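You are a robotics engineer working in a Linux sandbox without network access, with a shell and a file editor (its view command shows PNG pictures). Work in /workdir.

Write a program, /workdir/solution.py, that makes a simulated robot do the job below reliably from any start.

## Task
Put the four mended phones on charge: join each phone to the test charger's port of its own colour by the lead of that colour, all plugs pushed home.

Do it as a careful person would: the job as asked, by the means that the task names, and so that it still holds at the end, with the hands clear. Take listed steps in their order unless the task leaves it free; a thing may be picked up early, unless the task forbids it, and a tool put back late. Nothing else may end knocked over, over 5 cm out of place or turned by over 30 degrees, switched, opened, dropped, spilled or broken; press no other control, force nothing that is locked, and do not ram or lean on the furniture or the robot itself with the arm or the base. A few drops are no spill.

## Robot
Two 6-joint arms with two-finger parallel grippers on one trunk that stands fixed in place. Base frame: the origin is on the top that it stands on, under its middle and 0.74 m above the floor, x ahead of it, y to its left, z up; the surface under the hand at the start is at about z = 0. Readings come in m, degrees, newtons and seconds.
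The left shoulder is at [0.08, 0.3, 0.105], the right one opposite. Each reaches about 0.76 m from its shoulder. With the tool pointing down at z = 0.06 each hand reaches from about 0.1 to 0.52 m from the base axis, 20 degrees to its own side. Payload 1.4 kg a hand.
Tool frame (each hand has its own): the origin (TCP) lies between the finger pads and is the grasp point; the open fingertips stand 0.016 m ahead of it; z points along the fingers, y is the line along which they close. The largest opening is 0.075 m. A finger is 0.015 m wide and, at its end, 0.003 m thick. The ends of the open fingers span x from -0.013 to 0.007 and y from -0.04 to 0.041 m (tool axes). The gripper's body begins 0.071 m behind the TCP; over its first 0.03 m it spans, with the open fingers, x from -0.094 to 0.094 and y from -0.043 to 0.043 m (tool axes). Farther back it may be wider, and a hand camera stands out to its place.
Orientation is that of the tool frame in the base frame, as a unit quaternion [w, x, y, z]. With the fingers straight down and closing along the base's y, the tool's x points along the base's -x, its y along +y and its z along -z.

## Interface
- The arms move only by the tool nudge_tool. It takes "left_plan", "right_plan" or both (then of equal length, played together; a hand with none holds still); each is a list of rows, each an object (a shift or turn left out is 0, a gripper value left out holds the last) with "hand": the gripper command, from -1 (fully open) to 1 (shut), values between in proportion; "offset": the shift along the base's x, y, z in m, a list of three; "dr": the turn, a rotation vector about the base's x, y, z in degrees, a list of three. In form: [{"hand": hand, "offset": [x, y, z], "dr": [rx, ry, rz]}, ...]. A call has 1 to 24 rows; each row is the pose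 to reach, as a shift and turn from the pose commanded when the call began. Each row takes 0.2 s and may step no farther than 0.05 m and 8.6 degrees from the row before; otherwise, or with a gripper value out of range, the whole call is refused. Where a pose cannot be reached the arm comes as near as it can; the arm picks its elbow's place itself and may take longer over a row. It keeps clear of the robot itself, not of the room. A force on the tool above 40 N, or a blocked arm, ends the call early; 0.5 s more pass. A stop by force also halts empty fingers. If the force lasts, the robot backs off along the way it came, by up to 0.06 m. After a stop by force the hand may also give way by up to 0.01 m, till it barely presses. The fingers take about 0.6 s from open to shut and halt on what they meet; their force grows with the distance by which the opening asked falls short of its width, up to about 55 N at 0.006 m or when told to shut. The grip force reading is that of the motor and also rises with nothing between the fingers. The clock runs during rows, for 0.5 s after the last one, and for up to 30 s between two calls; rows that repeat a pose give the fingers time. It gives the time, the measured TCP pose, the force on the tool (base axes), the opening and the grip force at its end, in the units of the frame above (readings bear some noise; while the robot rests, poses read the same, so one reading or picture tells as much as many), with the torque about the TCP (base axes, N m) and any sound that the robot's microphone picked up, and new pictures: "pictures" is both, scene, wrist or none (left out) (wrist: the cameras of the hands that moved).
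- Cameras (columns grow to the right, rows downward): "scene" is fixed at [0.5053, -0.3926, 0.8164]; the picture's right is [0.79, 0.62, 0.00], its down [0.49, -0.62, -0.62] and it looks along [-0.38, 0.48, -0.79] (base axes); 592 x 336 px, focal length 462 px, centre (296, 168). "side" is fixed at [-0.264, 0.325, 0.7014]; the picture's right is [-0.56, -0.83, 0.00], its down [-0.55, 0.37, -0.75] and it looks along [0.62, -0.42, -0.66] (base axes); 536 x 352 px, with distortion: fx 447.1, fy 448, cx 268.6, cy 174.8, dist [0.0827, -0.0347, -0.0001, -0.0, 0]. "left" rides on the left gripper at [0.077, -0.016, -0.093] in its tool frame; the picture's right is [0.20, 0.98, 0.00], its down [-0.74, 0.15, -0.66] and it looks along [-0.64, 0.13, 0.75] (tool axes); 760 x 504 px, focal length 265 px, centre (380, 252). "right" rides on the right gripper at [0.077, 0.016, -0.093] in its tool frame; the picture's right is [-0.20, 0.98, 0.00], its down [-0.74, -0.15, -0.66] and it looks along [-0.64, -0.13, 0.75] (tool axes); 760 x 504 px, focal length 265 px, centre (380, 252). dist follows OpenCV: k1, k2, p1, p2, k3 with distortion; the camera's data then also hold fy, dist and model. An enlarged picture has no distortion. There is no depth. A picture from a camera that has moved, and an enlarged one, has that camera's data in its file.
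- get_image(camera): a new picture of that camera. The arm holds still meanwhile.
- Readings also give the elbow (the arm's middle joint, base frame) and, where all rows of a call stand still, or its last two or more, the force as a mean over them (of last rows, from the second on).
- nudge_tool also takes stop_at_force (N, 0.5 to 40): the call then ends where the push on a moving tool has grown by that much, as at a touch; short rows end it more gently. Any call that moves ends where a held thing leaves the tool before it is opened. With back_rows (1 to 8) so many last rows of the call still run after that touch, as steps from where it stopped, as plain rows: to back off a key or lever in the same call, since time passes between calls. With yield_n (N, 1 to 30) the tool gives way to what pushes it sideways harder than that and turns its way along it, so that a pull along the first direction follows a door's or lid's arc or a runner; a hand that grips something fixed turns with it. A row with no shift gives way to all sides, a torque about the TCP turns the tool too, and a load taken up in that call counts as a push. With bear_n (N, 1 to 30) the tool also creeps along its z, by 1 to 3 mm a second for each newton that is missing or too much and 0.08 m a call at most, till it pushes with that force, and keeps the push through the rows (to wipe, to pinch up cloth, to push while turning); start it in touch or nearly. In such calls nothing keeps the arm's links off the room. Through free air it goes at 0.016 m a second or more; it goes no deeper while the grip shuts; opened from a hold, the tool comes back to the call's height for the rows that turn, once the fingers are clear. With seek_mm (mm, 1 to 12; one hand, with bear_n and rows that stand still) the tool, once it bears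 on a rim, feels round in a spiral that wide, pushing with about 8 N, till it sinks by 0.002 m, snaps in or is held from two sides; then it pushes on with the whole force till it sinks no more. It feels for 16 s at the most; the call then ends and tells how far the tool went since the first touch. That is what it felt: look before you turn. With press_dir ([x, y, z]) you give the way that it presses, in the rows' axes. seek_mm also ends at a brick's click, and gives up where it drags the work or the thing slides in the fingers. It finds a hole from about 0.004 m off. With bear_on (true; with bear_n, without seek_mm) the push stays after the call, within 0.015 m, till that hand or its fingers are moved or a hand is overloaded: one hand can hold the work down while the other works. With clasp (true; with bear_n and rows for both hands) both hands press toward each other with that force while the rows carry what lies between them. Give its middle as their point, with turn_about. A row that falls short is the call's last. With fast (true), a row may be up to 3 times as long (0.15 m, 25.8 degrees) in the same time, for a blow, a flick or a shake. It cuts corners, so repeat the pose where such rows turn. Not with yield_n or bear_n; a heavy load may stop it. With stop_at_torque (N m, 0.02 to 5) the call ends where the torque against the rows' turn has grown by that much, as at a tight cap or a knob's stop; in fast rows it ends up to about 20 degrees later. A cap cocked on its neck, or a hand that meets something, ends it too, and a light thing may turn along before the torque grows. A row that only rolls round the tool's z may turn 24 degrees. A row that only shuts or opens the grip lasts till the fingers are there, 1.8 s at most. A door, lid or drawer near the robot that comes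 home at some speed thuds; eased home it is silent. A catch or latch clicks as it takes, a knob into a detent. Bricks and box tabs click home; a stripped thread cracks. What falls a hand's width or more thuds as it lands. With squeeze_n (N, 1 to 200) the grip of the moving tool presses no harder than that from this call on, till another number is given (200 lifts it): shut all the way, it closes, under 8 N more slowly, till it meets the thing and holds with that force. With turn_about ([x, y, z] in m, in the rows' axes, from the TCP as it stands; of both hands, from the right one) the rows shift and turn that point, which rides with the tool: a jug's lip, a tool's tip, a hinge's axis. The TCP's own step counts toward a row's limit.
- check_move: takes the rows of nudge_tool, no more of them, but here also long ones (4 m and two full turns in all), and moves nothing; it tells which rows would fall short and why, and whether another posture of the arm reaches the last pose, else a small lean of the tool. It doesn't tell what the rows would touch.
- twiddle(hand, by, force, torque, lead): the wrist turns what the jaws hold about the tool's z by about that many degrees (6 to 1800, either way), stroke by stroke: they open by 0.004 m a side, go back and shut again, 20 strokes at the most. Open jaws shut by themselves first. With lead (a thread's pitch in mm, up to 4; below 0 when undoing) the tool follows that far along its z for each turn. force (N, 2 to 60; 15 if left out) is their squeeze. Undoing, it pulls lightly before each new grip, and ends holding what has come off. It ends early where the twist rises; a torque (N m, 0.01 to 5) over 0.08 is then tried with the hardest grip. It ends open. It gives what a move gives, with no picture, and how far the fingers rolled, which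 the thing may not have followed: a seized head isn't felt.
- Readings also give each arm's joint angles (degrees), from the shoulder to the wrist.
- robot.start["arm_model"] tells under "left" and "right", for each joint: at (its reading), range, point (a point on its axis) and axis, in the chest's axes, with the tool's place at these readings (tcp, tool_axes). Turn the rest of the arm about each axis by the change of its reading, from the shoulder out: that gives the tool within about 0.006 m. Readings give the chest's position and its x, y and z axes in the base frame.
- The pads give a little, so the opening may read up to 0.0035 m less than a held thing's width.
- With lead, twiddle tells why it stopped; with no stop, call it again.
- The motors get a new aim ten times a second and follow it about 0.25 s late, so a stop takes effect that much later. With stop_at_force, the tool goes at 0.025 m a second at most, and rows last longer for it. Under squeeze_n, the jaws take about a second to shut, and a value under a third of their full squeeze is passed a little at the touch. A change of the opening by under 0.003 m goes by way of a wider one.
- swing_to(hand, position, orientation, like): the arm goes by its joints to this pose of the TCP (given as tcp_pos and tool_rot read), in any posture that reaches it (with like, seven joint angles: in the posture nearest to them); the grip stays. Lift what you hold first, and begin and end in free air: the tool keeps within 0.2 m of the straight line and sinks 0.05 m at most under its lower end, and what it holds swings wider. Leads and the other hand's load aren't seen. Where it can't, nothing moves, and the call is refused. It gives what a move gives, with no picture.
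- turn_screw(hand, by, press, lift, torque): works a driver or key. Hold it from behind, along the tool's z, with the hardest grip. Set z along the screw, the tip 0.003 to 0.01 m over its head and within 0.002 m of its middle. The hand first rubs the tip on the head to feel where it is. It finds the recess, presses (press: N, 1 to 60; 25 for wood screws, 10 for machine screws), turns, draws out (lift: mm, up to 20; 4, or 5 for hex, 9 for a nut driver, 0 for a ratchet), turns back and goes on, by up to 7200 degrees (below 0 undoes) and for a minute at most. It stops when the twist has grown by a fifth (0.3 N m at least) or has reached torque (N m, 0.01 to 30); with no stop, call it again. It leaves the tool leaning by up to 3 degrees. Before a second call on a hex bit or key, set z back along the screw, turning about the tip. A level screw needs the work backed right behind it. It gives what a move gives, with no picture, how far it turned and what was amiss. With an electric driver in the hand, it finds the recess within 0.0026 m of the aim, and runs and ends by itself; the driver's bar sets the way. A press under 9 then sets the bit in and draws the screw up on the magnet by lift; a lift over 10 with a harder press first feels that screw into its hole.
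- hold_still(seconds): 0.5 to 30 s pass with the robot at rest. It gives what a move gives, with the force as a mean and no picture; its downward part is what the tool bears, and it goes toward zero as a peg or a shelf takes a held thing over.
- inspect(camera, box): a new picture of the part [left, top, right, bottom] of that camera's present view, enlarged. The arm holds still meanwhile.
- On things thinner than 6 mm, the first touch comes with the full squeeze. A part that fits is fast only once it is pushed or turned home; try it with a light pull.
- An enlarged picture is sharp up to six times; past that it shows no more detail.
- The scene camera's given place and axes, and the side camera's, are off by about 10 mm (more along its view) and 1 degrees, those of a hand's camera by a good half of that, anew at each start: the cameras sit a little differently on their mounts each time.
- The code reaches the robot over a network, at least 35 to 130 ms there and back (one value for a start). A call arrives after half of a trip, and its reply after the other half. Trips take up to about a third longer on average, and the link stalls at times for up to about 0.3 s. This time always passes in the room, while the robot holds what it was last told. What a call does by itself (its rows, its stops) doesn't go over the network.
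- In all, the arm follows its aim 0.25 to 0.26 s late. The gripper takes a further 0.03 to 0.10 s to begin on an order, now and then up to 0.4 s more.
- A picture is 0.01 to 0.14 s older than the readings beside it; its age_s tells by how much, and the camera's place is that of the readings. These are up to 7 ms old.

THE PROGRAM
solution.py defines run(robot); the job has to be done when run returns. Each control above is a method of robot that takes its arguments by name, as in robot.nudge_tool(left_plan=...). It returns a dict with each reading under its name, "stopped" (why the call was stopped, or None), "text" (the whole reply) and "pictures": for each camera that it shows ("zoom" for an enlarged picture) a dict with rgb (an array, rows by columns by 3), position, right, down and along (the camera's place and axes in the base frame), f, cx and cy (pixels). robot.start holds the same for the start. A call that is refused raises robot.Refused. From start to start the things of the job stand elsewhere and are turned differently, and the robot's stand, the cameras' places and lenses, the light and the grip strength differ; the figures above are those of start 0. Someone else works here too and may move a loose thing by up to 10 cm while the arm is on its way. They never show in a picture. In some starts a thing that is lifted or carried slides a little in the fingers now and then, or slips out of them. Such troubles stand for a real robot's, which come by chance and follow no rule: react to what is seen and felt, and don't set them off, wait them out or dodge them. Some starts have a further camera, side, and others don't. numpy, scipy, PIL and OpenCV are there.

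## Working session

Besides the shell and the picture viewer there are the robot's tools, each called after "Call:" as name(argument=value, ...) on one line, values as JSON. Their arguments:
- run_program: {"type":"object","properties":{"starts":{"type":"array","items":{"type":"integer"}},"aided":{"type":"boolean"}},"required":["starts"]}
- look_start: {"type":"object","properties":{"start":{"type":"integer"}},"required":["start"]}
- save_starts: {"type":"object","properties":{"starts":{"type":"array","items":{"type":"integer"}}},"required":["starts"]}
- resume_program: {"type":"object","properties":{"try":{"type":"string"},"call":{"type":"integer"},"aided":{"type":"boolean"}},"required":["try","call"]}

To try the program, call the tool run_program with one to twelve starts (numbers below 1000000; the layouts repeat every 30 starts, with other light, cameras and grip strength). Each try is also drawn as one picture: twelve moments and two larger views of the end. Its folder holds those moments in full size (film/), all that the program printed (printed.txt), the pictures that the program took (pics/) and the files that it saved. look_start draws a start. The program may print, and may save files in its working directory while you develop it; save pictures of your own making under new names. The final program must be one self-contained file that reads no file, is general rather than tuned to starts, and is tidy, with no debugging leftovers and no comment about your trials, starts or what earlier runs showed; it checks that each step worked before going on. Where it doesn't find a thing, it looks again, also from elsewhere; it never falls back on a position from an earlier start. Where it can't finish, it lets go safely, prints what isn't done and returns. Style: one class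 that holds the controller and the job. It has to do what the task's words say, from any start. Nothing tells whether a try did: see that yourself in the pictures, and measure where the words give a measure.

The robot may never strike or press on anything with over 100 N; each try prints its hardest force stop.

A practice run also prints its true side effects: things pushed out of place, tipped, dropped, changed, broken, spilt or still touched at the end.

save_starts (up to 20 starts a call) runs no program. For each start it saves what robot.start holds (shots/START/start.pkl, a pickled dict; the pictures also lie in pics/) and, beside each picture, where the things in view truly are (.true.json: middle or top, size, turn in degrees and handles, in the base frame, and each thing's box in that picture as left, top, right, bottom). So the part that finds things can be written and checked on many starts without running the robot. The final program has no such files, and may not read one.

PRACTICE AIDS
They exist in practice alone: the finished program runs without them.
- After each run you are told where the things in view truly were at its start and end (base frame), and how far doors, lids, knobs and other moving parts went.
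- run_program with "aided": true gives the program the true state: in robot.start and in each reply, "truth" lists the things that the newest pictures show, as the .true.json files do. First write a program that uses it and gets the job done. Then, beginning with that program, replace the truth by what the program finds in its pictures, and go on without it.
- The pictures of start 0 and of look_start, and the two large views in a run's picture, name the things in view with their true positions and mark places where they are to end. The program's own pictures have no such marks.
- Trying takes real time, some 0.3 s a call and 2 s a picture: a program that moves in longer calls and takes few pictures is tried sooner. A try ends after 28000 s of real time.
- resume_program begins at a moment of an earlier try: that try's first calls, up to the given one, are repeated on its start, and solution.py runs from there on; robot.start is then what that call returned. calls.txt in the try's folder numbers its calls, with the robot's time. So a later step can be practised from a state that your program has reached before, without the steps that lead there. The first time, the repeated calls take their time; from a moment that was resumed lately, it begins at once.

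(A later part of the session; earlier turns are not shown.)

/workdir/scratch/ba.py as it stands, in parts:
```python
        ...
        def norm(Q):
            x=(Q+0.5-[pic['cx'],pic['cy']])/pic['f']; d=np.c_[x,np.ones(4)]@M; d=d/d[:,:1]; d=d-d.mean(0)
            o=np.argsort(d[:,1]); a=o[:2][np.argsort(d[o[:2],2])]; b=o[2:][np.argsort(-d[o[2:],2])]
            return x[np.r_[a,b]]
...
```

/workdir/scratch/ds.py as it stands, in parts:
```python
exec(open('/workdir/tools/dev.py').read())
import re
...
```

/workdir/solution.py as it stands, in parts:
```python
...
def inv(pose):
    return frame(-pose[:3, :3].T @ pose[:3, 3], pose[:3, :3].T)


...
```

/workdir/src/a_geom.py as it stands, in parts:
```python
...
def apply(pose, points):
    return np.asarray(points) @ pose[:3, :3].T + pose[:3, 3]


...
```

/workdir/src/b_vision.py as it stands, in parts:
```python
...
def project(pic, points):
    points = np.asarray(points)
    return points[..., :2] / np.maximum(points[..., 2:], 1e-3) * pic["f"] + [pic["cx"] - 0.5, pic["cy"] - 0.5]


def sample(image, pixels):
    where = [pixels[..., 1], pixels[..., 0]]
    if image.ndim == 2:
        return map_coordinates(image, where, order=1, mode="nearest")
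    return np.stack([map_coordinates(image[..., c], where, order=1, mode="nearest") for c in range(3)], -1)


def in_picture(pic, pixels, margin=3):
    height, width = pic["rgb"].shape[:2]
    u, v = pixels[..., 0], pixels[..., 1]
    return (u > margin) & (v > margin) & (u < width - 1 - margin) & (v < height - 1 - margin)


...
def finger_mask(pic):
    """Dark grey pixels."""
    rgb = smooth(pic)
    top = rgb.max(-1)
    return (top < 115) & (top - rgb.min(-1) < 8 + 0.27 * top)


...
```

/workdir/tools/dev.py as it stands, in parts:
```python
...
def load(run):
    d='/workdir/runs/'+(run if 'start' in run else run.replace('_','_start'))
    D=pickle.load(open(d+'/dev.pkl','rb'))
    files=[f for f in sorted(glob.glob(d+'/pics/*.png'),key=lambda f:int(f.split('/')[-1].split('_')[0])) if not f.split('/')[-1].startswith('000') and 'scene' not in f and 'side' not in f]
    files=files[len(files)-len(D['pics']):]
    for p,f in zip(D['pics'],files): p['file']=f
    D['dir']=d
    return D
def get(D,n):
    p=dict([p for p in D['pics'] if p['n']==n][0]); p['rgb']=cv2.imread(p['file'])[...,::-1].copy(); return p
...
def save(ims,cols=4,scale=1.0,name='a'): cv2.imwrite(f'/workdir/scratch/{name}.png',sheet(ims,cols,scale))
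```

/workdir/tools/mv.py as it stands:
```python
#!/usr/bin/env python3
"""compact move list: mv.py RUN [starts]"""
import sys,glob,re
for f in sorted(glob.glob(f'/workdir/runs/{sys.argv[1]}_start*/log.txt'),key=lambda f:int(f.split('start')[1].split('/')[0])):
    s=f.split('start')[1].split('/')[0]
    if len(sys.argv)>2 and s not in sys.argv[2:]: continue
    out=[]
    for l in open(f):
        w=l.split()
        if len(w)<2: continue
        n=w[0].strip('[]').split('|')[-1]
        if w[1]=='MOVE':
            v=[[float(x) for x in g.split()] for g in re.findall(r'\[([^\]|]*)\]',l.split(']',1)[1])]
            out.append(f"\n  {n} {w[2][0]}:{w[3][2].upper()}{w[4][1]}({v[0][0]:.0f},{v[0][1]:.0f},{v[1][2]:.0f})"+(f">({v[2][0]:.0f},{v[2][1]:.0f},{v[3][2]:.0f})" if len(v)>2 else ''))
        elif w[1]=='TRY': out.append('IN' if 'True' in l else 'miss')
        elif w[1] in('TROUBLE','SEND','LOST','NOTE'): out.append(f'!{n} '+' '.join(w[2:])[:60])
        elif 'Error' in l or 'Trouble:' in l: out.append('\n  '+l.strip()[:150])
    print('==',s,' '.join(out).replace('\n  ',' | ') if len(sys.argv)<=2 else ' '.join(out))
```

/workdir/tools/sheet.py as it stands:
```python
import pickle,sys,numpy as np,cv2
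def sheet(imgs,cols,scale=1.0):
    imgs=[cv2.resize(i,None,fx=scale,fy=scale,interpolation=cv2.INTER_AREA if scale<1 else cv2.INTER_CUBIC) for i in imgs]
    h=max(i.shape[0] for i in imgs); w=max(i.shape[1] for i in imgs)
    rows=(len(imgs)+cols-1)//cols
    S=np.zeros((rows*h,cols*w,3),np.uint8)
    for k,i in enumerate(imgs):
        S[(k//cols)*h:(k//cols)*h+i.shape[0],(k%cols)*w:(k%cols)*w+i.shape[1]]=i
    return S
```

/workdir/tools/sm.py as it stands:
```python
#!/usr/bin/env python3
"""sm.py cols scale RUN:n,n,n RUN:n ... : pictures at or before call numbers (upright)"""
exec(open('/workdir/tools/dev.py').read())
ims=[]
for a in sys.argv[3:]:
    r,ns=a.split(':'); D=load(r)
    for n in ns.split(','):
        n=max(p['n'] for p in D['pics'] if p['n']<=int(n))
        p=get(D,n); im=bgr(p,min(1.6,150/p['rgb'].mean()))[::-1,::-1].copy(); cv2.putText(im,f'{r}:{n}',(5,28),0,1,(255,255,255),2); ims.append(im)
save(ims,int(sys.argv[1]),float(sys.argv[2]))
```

```bash
cd /workdir; head -1 runs/024_start0/log.txt; python3 tools/mv.py 024; python3 tools/ins.py f 024
```

```text
/workdir/runs/024_start0
== 0  | 42 l:Rw(280,203,-27)>(193,210,1) !49 None clock: 77.7 !49 the left arm did not get through its move  | 55 l:Yn(291,135,-27)>(194,160,1) !63 the fingers do not get round the plug  | 65 l:Rn(312,265,-27)>(191,310,1) !72 None clock: 121.5 !72 the left arm did not get through its move  | 78 l:Rw(272,204,-18)>(193,220,1) !85 None clock: 145.4 !85 the left arm did not get through its move  | 91 l:Rn(305,267,-18)>(191,290,1) !100 None clock: 174.1 !100 the left arm did not get through its move  | 106 l:Yn(293,134,-27)>(194,160,1)  | 122 l:Rw(272,203,-18)>(193,210,1)  | 139 l:Gw(369,-56,-0) IN  | 166 l:Gn(357,-92,-36) IN  | 204 r:Bw(255,191,81) !213 the fingers do not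 get round the plug  | 216 r:Bw(254,191,81) !225 the fingers do not get round the plug  | 228 r:Bw(255,191,81) !235 the plug is not where it was
== 1  | 40 l:Rw(369,223,36)>(237,172,2)  | 54 l:Yn(373,106,-27)>(238,132,2)  | 70 l:Gw(396,-15,-36) IN  | 91 l:Gn(353,-73,-36) miss IN  | 132 r:Bw(383,-193,27) IN  | 158 r:Bn(388,-183,-45) !170 the plug has slipped in the fingers  | 176 r:Bn(386,-183,-45) !186 the plug has slipped in the fingers  | 192 r:Bn(386,-183,-45) !202 the plug has slipped in the fingers
== 2  | 40 l:Yw(324,45,-36)>(242,50,1)  | 52 l:Yn(348,109,-27)>(240,130,1)  | 69 l:Gw(396,-37,18) IN  | 96 l:Gn(415,-91,-18) IN  | 123 r:Bw(310,-46,18) IN  | 150 r:Bn(387,-129,-18) IN  | 176 l:Yw(211,106,-27) IN  | 197 r:Yn(340,115,36) IN  | 222 r:Rw(362,-46,108) !226 the plug is not where it was  | 229 r:Rw(363,-35,117) !241 the plug has slipped in the fingers  | 249 r:Rw(365,-33,117) !258 the fingers do not get round the plug
== 6  | 44 l:Yn(401,168,-9)>(206,168,0)  | 56 l:Gn(319,6,0)>(227,8,0)  | 73 r:Bw(359,-168,27) IN  | 94 r:Bn(374,-188,-36) miss IN  | 134 l:Yw(364,115,9) IN  | 155 r:Yn(296,148,45) IN  | 181 l:Gw(281,56,-18) IN  | 208 l:Gn(340,-76,-45) IN  | 238 l:Rw(218,71,0) IN  | 260 l:Rn(306,116,27) IN  | 303 n:Bn(256,121,-162) !303 no hand can reach the plug  | 305 n:Bn(257,120,-162) !305 no hand can reach the plug  | 307 n:Bn(256,119,-162) !307 no hand can reach the plug
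== 8  | 42 l:Yn(371,89,9)>(218,82,0)  | 58 l:Rw(286,185,-27) miss IN  | 93 l:Rn(336,227,63) IN  | 118 l:Gw(369,-25,-9) IN  | 140 l:Gn(358,-91,-36) miss miss IN  | 192 l:Yw(222,22,9) IN  | 214 r:Yn(262,128,72) miss IN  | 251 r:Bw(261,-110,9) IN  | 273 r:Bn(304,-189,-63) IN
== 9  | 42 l:Yw(376,91,-18)>(222,93,1)  | 56 l:Rw(321,196,-27)>(239,203,1)  | 73 l:Gw(338,-23,-27) IN  | 96 l:Gn(314,-84,-54) miss IN  | 136 r:Bw(406,-47,-18) IN  | 158 r:Bn(405,-112,-18) IN  | 183 l:Yw(220,97,-0) IN  | 204 r:Yn(284,163,81) IN  | 230 l:Rw(235,204,-0) IN  | 253 l:Rn(286,241,81) IN
== 12  | 42 r:Bw(270,-112,9)>(186,-121,1)  | 55 r:Gn(285,-30,27)>(185,-61,1)  | 72 l:Yw(326,32,-9) IN  | 94 r:Yn(343,105,-0) IN  | 123 l:Rw(265,218,-18) IN  | 145 l:Rn(294,271,54) IN  | 168 l:Gw(254,41,-0) IN  | 192 l:Gn(220,-68,-81) IN  | 215 r:Bw(181,-122,0) IN  | 237 l:Bn(228,-166,-81) IN
== 16  | 40 l:Gw(349,6,27)>(238,4,3)  | 56 l:Yw(378,128,-9) IN  | 78 r:Yn(364,141,36) IN  | 103 l:Rw(306,198,-0) IN  | 126 l:Rn(321,243,63) IN  | 147 l:Gw(237,9,0) IN  | 168 l:Gn(292,-75,-63) miss IN  | 203 r:Bw(290,-127,-18) IN  | 224 l:Bn(289,-198,-81)>(290,-154,3)  | 239 r:Bn(316,-165,-45) IN
== 18  | 44 l:Yn(320,72,-18)>(238,83,-0)  | 58 l:Rw(358,185,-27)>(238,183,-0)  | 70 l:Yn(239,90,18)>(218,93,-0)  | 89 l:Gw(365,-29,-9) IN  | 115 l:Gn(352,-96,-36) IN  | 144 r:Yw(264,11,9) IN  | 166 r:Yn(248,109,90) miss IN  | 207 l:Rw(235,179,0) miss IN  | 243 l:Rn(293,224,72) IN  | 269 r:Bw(276,-153,0) miss IN  | 302 r:Bn(311,-204,-63) IN
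== 20  | 42 r:Bw(343,-187,0)>(229,-187,1)  | 57 l:Gn(393,-2,0)>(227,3,1)  | 72 r:Yw(283,-40,-18) miss miss miss miss IN  | 140 r:Yn(369,64,18) IN  | 163 l:Gw(294,62,-18)>(226,63,1)  | 181 l:Rw(390,150,36) IN  | 203 l:Rn(360,209,45) IN  | 225 l:Gw(223,65,-0) IN  | 250 l:Gn(302,-79,-45) IN  | 274 r:Bw(228,-188,9) !281 stopped in row 1 (right hand): the force on the tool passed  !281 the right arm did not get through its move  | 287 r:Bw(233,-184,18) !292 stopped in row 1 (right hand): the force on the tool passed  !292 the right arm did not get through its move  | 296 r:Bw(233,-182,18) IN  | 320 r:Bn(295,-221,-72) !330 the plug has slipped in the fingers  | 337 r:Bn(298,-219,-72) IN
== 23  | 42 l:Yn(343,70,9)>(247,68,-0)  | 58 l:Rn(396,225,18)>(248,218,-0)  | 75 l:Gw(413,-11,-9) IN  | 99 l:Gn(395,-77,-18) IN  | 128 r:Bw(323,-151,18) miss IN  | 163 r:Bn(357,-202,-54) IN  | 188 r:Yw(343,1,18) miss miss IN  | 234 r:Yn(278,110,72) miss miss IN  | 283 l:Rw(259,161,9) IN  | 306 l:Rn(277,224,81) IN
== 27  | 39 r:Gw(314,-25,27)>(209,-22,2)  | 53 r:Bw(376,-162,-36)>(211,-72,2)  | 67 l:Yw(343,46,9) miss IN  | 100 r:Yn(335,125,36) IN  | 126 r:Rw(348,-59,63) miss miss miss miss IN  | 206 r:Rn(213,82,117)>(239,119,2)  | 221 l:Rn(251,136,45) IN  | 245 l:Gw(207,-20,18) IN  | 270 l:Gn(255,-117,-63) IN  | 295 l:Bw(258,161,63) IN  | 320 l:Bn(275,-152,-72)>(248,-140,2)  | 335 r:Bn(262,-151,-45) IN  | 372 l:Yn(339,-82,-108)>(241,49,2) !378 the plug is not where it was  | 382 l:Yn(337,-84,-108)>(241,49,2) !388 the plug is not where it was  | 392 l:Yn(337,-84,-108)>(241,49,2) !398 the plug is not where it was
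1 112 l green n False 0, 0.0005 down [ 1.1  0.6 -0. ] gate [-4.5 -1.3  2.5] touch [-0.5  0.1 -2.4] rest [-0.3  0.1 -4. ] 17.0
16 187 l green n False 0, 0.0005 down [0.3 2.1 0.2] gate [-5.  -0.6  2.6] touch [-1.5 -1.1 -3.3] rest [ 4.3 -1.  -3.5] 17.0
18 187 r yellow n False 0, 0.0005 down [-1.3  0.9  0. ] gate [-4.4  1.1  3.3] touch [-2.3  2.  -4.5] rest [-0.2  0.8 -6.4] 17.0
18 228 l red w False 0, 0.0005 down [-1.3  1.7  0.3] gate [-3.7 -1.   3.7] touch [-1.8 -2.4 -0.9] rest [-2.4 -2.3 -0.7] 17.0
18 287 r blue w False 0, 0.0005 down [-1.2  0.5  0.2] gate [-4.8  0.5  2.7] touch [ 0.2  0.1 -3.5] rest [-0.1  0.1 -3.7] 17.0
20 91 r yellow w False 0, 0.0005 down [-0.9 -0.3  0.4] gate [-5.4  0.3  3.6] touch [-1.9  1.8 -3.1] rest [-2.2  1.7 -3.7] 17.0
20 103 r yellow w False 0, 0.002 down [-0.9 -0.3  0.4] gate [-5.6  1.1  5.4] touch [-1.5  1.3  0.2] rest [-1.5  1.5  1.1] 17.0
20 115 r yellow w False 0, -0.001 down [-0.9 -0.3  0.4] gate [-5.   0.5  1.8] touch [-1.8  1.2 -4.2] rest [-2.   1.1 -4.1] 17.0
20 126 r yellow w False 0.001, 0.001 down [-0.9 -0.3  0.4] gate [-5.6  1.4  3.8] touch [-1.6  2.7 -0.3] rest [-1.9  2.7  0.7] 17.0
23 147 r blue w False 0, 0.0005 down [-1.8  2.1  0.2] gate [-5.2  0.2  2.8] touch [ 1.4  1.  -1.9] rest [ 1.2  1.1 -1.6] 17.0
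23 207 r yellow w False 0, 0.0005 down [-0.9  1.3  0.2] gate [-5.2  0.2  2.8] touch [-1.6  1.5 -1.5] rest [-1.5  1.2 -0.6] 17.0
23 219 r yellow w False 0, 0.002 down [-0.9  1.3  0.2] gate [-5.5  0.2  4.6] touch [-1.2  2.7 -0.7] rest [-1.5  1.7 -0.5] 17.0
23 254 r yellow n False 0, 0.0005 down [-0.2  1.2 -0.1] gate [-5.   0.8  2.8] touch [-2.2  2.9 -3.8] rest [-2.4  2.1 -4.1] 17.0
23 265 r yellow n False 0, 0.002 down [-0.2  1.2 -0.1] gate [-4.3  0.6  5. ] touch [-2.1  1.8 -3. ] rest [-2.3  1.6 -3.3] 17.0
27 86 l yellow w False 0, 0.0005 down [0.3 2.4 0.4] gate [-5.5 -0.9  3.3] touch [-2.  -0.4 -3.1] rest [-2.4 -0.1 -3.4] 17.0
27 148 r red w False 0, 0.0005 down [-0.6 -0.1 -0.3] gate [-12.9  -6.7  -2.4] touch [-2.5 -6.5 -1.6] rest [-0.2 -9.9 -0.8] 17.0
27 162 r red w False 0, 0.002 down [-0.6 -0.1 -0.3] gate [-7.3 -1.6  1.4] touch [ 1.7 -0.8  2. ] rest [ 7.7 -1.   1.4] 17.0
27 176 r red w False 0, -0.001 down [-0.6 -0.1 -0.3] gate [3.6 1.3 1.2] touch [3.9 1.3 1. ] rest [5.6 0.7 1.8] 17.0
27 190 r red w False 0.001, 0.001 down [-0.6 -0.1 -0.3] gate [-7.1  6.1  5.8] touch [1.6 5.9 2. ] rest [1.3 5.1 2.7] 17.0
6 114 r blue n False 0, 0.0005 down [-0.5 -0.2 -0. ] gate [-4.3  0.7  3.1] touch [ 0.8  2.  -2.6] rest [ 0.7  1.5 -3.7] 17.0
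8 78 l red w False 0, 0.0005 down [-1.3 -0.1  0.3] gate [-4.7 -0.9  2.7] touch [ 0.9 -2.2 -0.3] rest [ 1.1 -1.1 -0.3] 17.0
8 162 l green n False 0, 0.0005 down [-0.1 -1.8  0.1] gate [-5.2 -0.1  2.5] touch [ 0.1 -2.5 -3.1] rest [ 0.2 -2.3 -4.2] 17.0
8 175 l green n False 0, 0.002 down [-0.1 -1.8  0.1] gate [-6.2 -0.7  5.1] touch [ 0.2 -1.8 -1.6] rest [ 0.1 -1.3 -2.6] 17.0
8 236 r yellow n False 0, 0.0005 down [ 0.1  1.1 -0.3] gate [-5.6  1.1  2.4] touch [-1.4  1.4 -4.7] rest [ 0.1  1.  -5.5] 17.0
9 118 l green n False 0, 0.0005 down [-0.  -2.5  0.1] gate [-5.7 -1.1  2.6] touch [-0.9 -1.4 -3.4] rest [ 5.1 -1.4 -3.4] 17.0
l w 28 of 31 down [0.2 0.7 0.3]±[1.4 1.6 0.3] touch [ 0.1 -0.8  1. ]±[0.8 0.5 0.6] rest [ 8.2 -0.3  1.6]±[1.  0.5 0.5] F [28]
l n 22 of 27 down [ 0.7  0.4 -0.2]±[1.  1.6 0.7] touch [-0.6 -0.7  1.1]±[0.9 0.6 0.7] rest [ 5.9 -0.3  1.8]±[3.4 0.8 0.7] F [21  1]
r w 14 of 26 down [-0.5  0.1  0.5]±[1.3 1.3 0.6] touch [0.7 0.5 0.7]±[1.1 1.  0.5] rest [8.7 0.2 1.2]±[1.  0.7 0.8] F [14]
r n 19 of 24 down [0.2 0.3 0. ]±[1.7 2.1 0.2] touch [-0.4  0.7  0.8]±[1.1 0.7 1.1] rest [5.6 0.2 1.3]±[1.4 0.8 1.2] F [19]
```

```bash
cd /workdir; cat > tools/ov.py <<'EOF'
#!/usr/bin/env python3
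"""ov.py cols scale RUN:n,n,.. : top views merged from the overlook pictures taken just before each call number"""
exec(open('/workdir/tools/dev.py').read())
def top(D,pics,sc=1000):
    st=D['state']; c=np.mean([p[:3,3] for p in st['ports'].values()],0)
    y,x=np.meshgrid(c[1]+0.31-np.arange(int(0.62*sc))/sc, c[0]+0.02-np.arange(int(0.30*sc))/sc)
    P=np.stack([x,y,0*x+0.004],-1); out=np.zeros(x.shape+(3,),np.uint8); best=np.full(x.shape,1e9)
    for p in pics:
        L=apply(inv(p['pose']),P); u=project(p,L); ok=in_picture(p,u)&(L[...,2]>0.02)
        rgb=sample(p['rgb'].astype(np.float32),u); d=np.linalg.norm(P-p['pose'][:3,3],axis=-1)+1e3*(sample(finger_mask(p).astype(np.float32),u)>0.5)
        sel=ok&(d<best); out[sel]=rgb[sel][:,::-1]; best[sel]=d[sel]
    return out
ims=[]
for a in sys.argv[3:]:
    r,ns=a.split(':'); D=load(r)
    for n in ns.split(','):
        pics=[]
        for p in [p for p in D['pics'] if p['n']<=int(n)][::-1]:
            if p['f']<400: pics.append(get(D,p['n']))
            elif pics: break
        im=top(D,pics); cv2.putText(im,f'{r}:{n}',(5,25),0,0.8,(255,255,255),2); ims.append(im)
save(ims,int(sys.argv[1]),float(sys.argv[2]))
EOF
python3 tools/ov.py 3 0.9 024_0:139,166,204 024_2:176,197,222 024_6:181,208,238 024_27:67,100,126 024_27:245,270,295
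```

```text
(no output)
```

View /workdir/scratch/a.png

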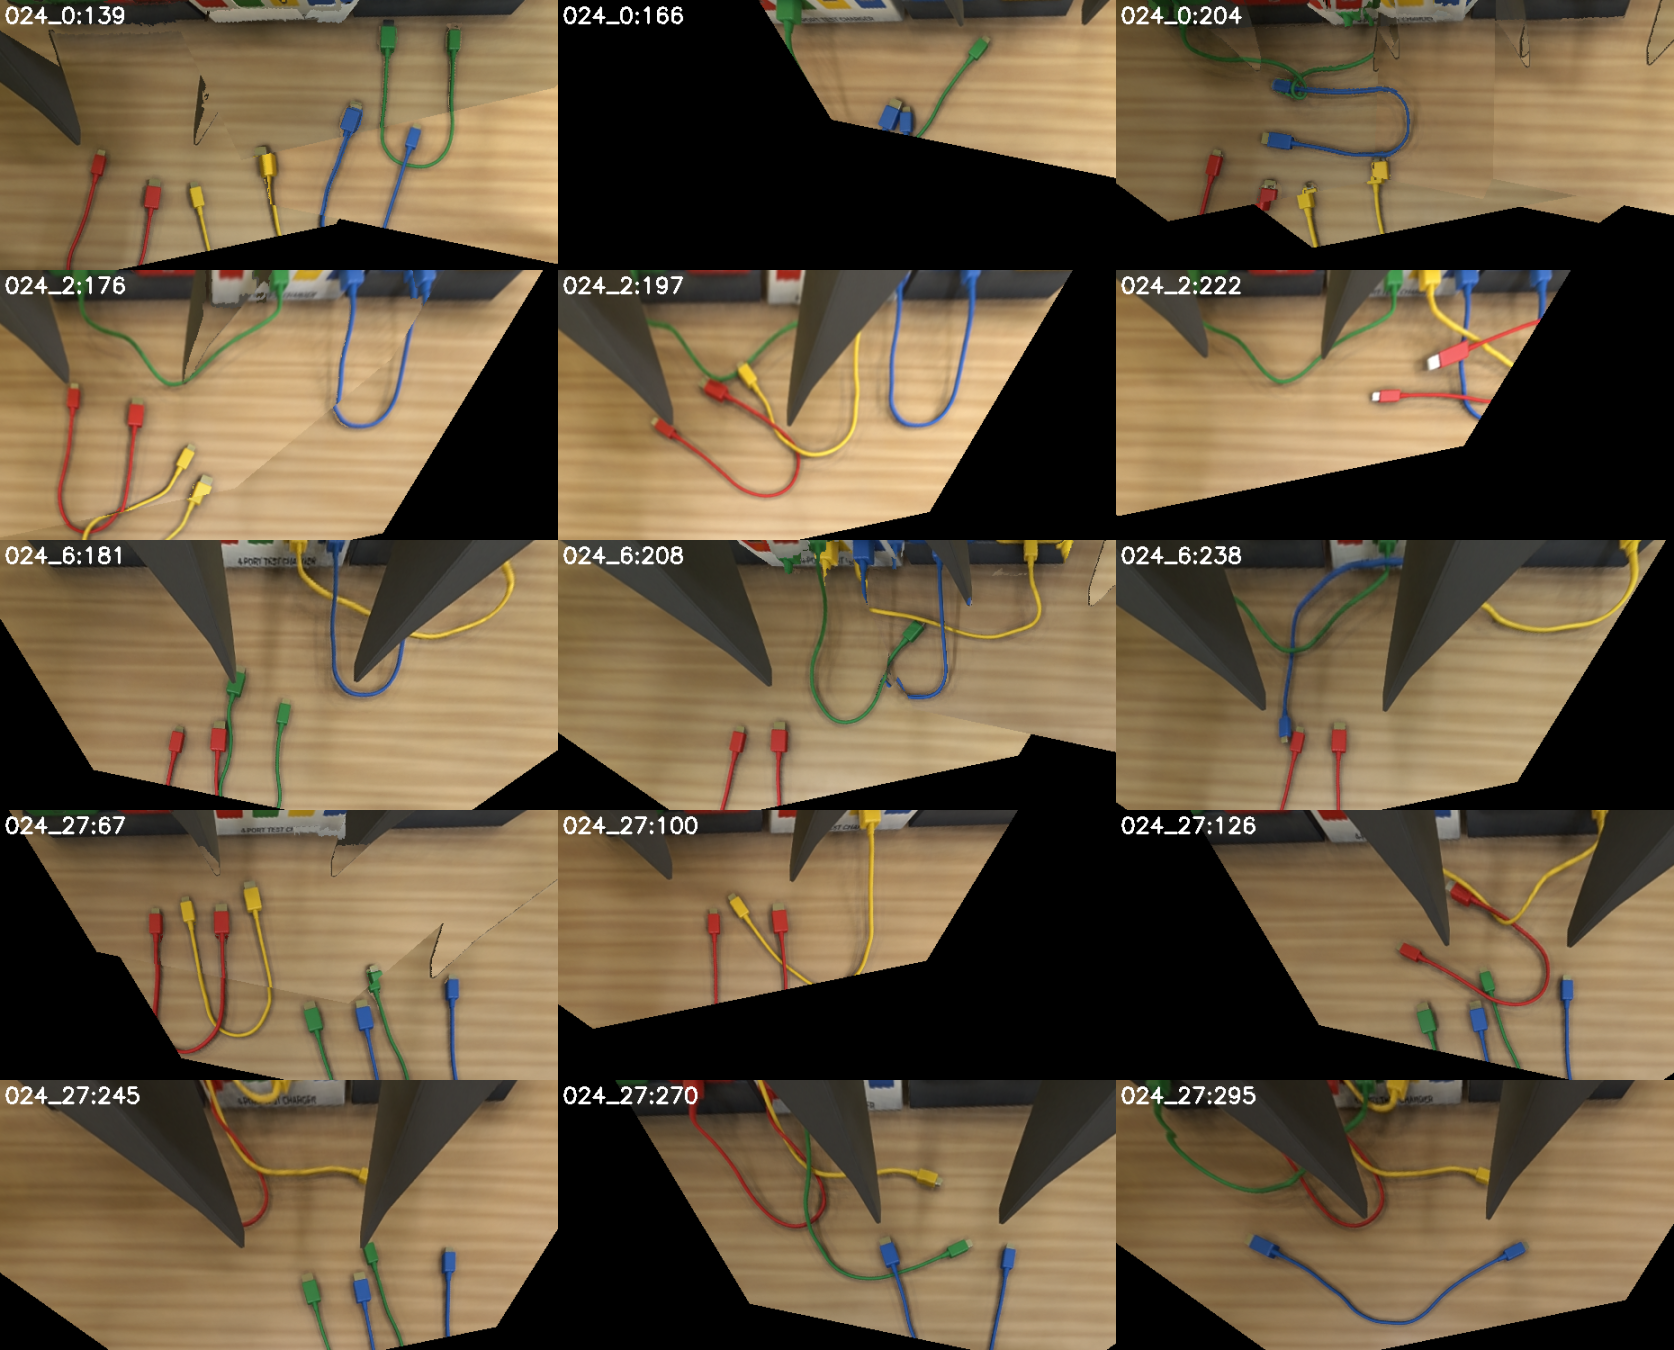

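```bash
cd /workdir; sed -i 's/def top(D,pics,sc=1000)/def top(D,pics,sc=int(os.environ.get("SC",1000)))/; s/^exec(open/import os\nexec(open/' tools/ov.py; SC=1400 python3 tools/ov.py 2 1.0 024_2:40,69 024_27:39 024_20:42 022_3:100 022_4:100 022_17:100 024_6:44
```

```text
(no output)
```

View /workdir/scratch/a.png

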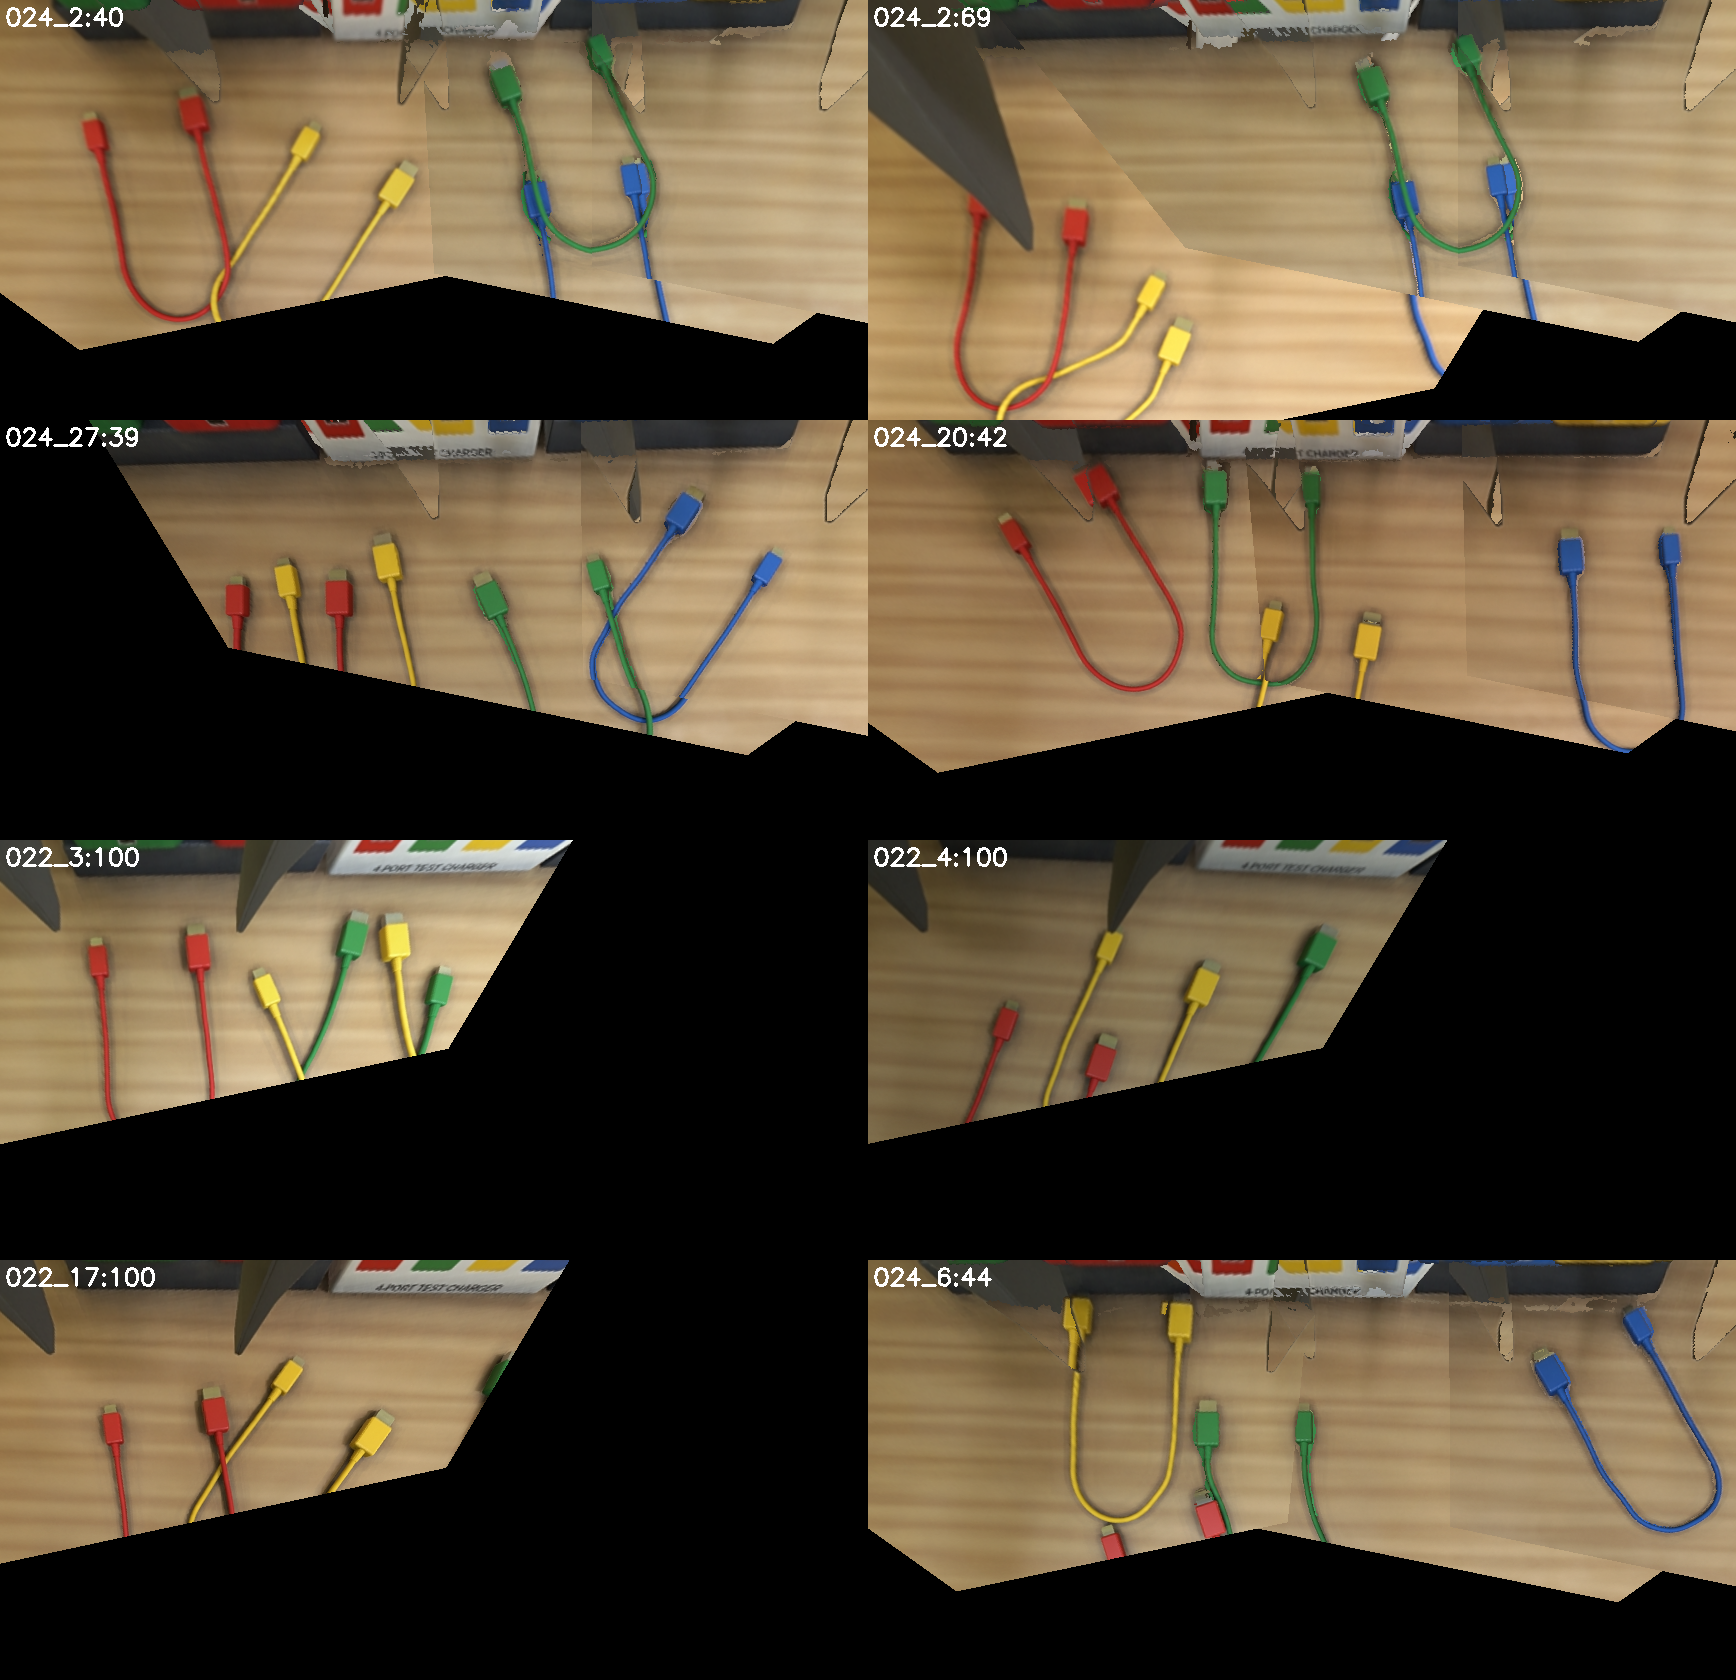

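```bash
cd /workdir; grep -A22 "SEND" runs/024_start0/log.txt | grep -iE "reach|joint|short|clear" | cut -c1-330 | head -8; grep -A22 "SEND" runs/024_start20/log.txt | grep -iE "SEND|force:" | cut -c1-200 | head -4; grep -B1 "slipped" runs/024_start*/log.txt | grep held | cut -c1-150; python3 tools/sm.py 4 0.5 024_1:170 024_20:330,279,292 024_20:88,100,123,135 024_23:204,216,251,262
```

```text
left_joint angles: [26.2, -26.7, 0.0, 140.8, 40.6, 89.1, -3.5]
left hand out of reach, approached as far as the arm can: row 5 (row 5: the arm would meet the robot's body; short by 0.004 m and 1.0 degrees)
right_joint angles: [-1.6, 8.6, 0.0, 94.4, 70.0, 90.5, 0.5]
left joints allow a turn about the tool's z of: [130.0, -130.0]
left_joint angles: [4.3, -26.9, 0.0, 140.1, 42.7, 85.2, -15.7]
left hand out of reach, approached as far as the arm can: row 6 (row 6: the arm would meet the robot's body; short by 0.008 m and 2.0 degrees)
right_joint angles: [-1.6, 8.8, 0.0, 93.9, 69.9, 90.5, 0.4]
left joints allow a turn about the tool's z of: [110.0, 0.0]
[529|281] SEND stopped in row 1 (right hand): the force on the tool passed its limit at 40 N (the readings are from after the stop); the commanded pose is now the measured one clock: 529.2
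left_ft_force: [0.2, -0.1, -0.2]
left_mean force: [-4.73, -0.57, -2.65]
left_grip_force: 0.0
runs/024_start1/log.txt-[322|170]   held None
runs/024_start1/log.txt-[356|186]   held None
runs/024_start1/log.txt-[390|202]   held None
runs/024_start2/log.txt-[479|241]   held (np.float64(0.09), np.float64(0.5), '[ 0.21 -0.   -0.65] [-0.01 12.99  0.01]')
runs/024_start20/log.txt-[629|330]   held None
```

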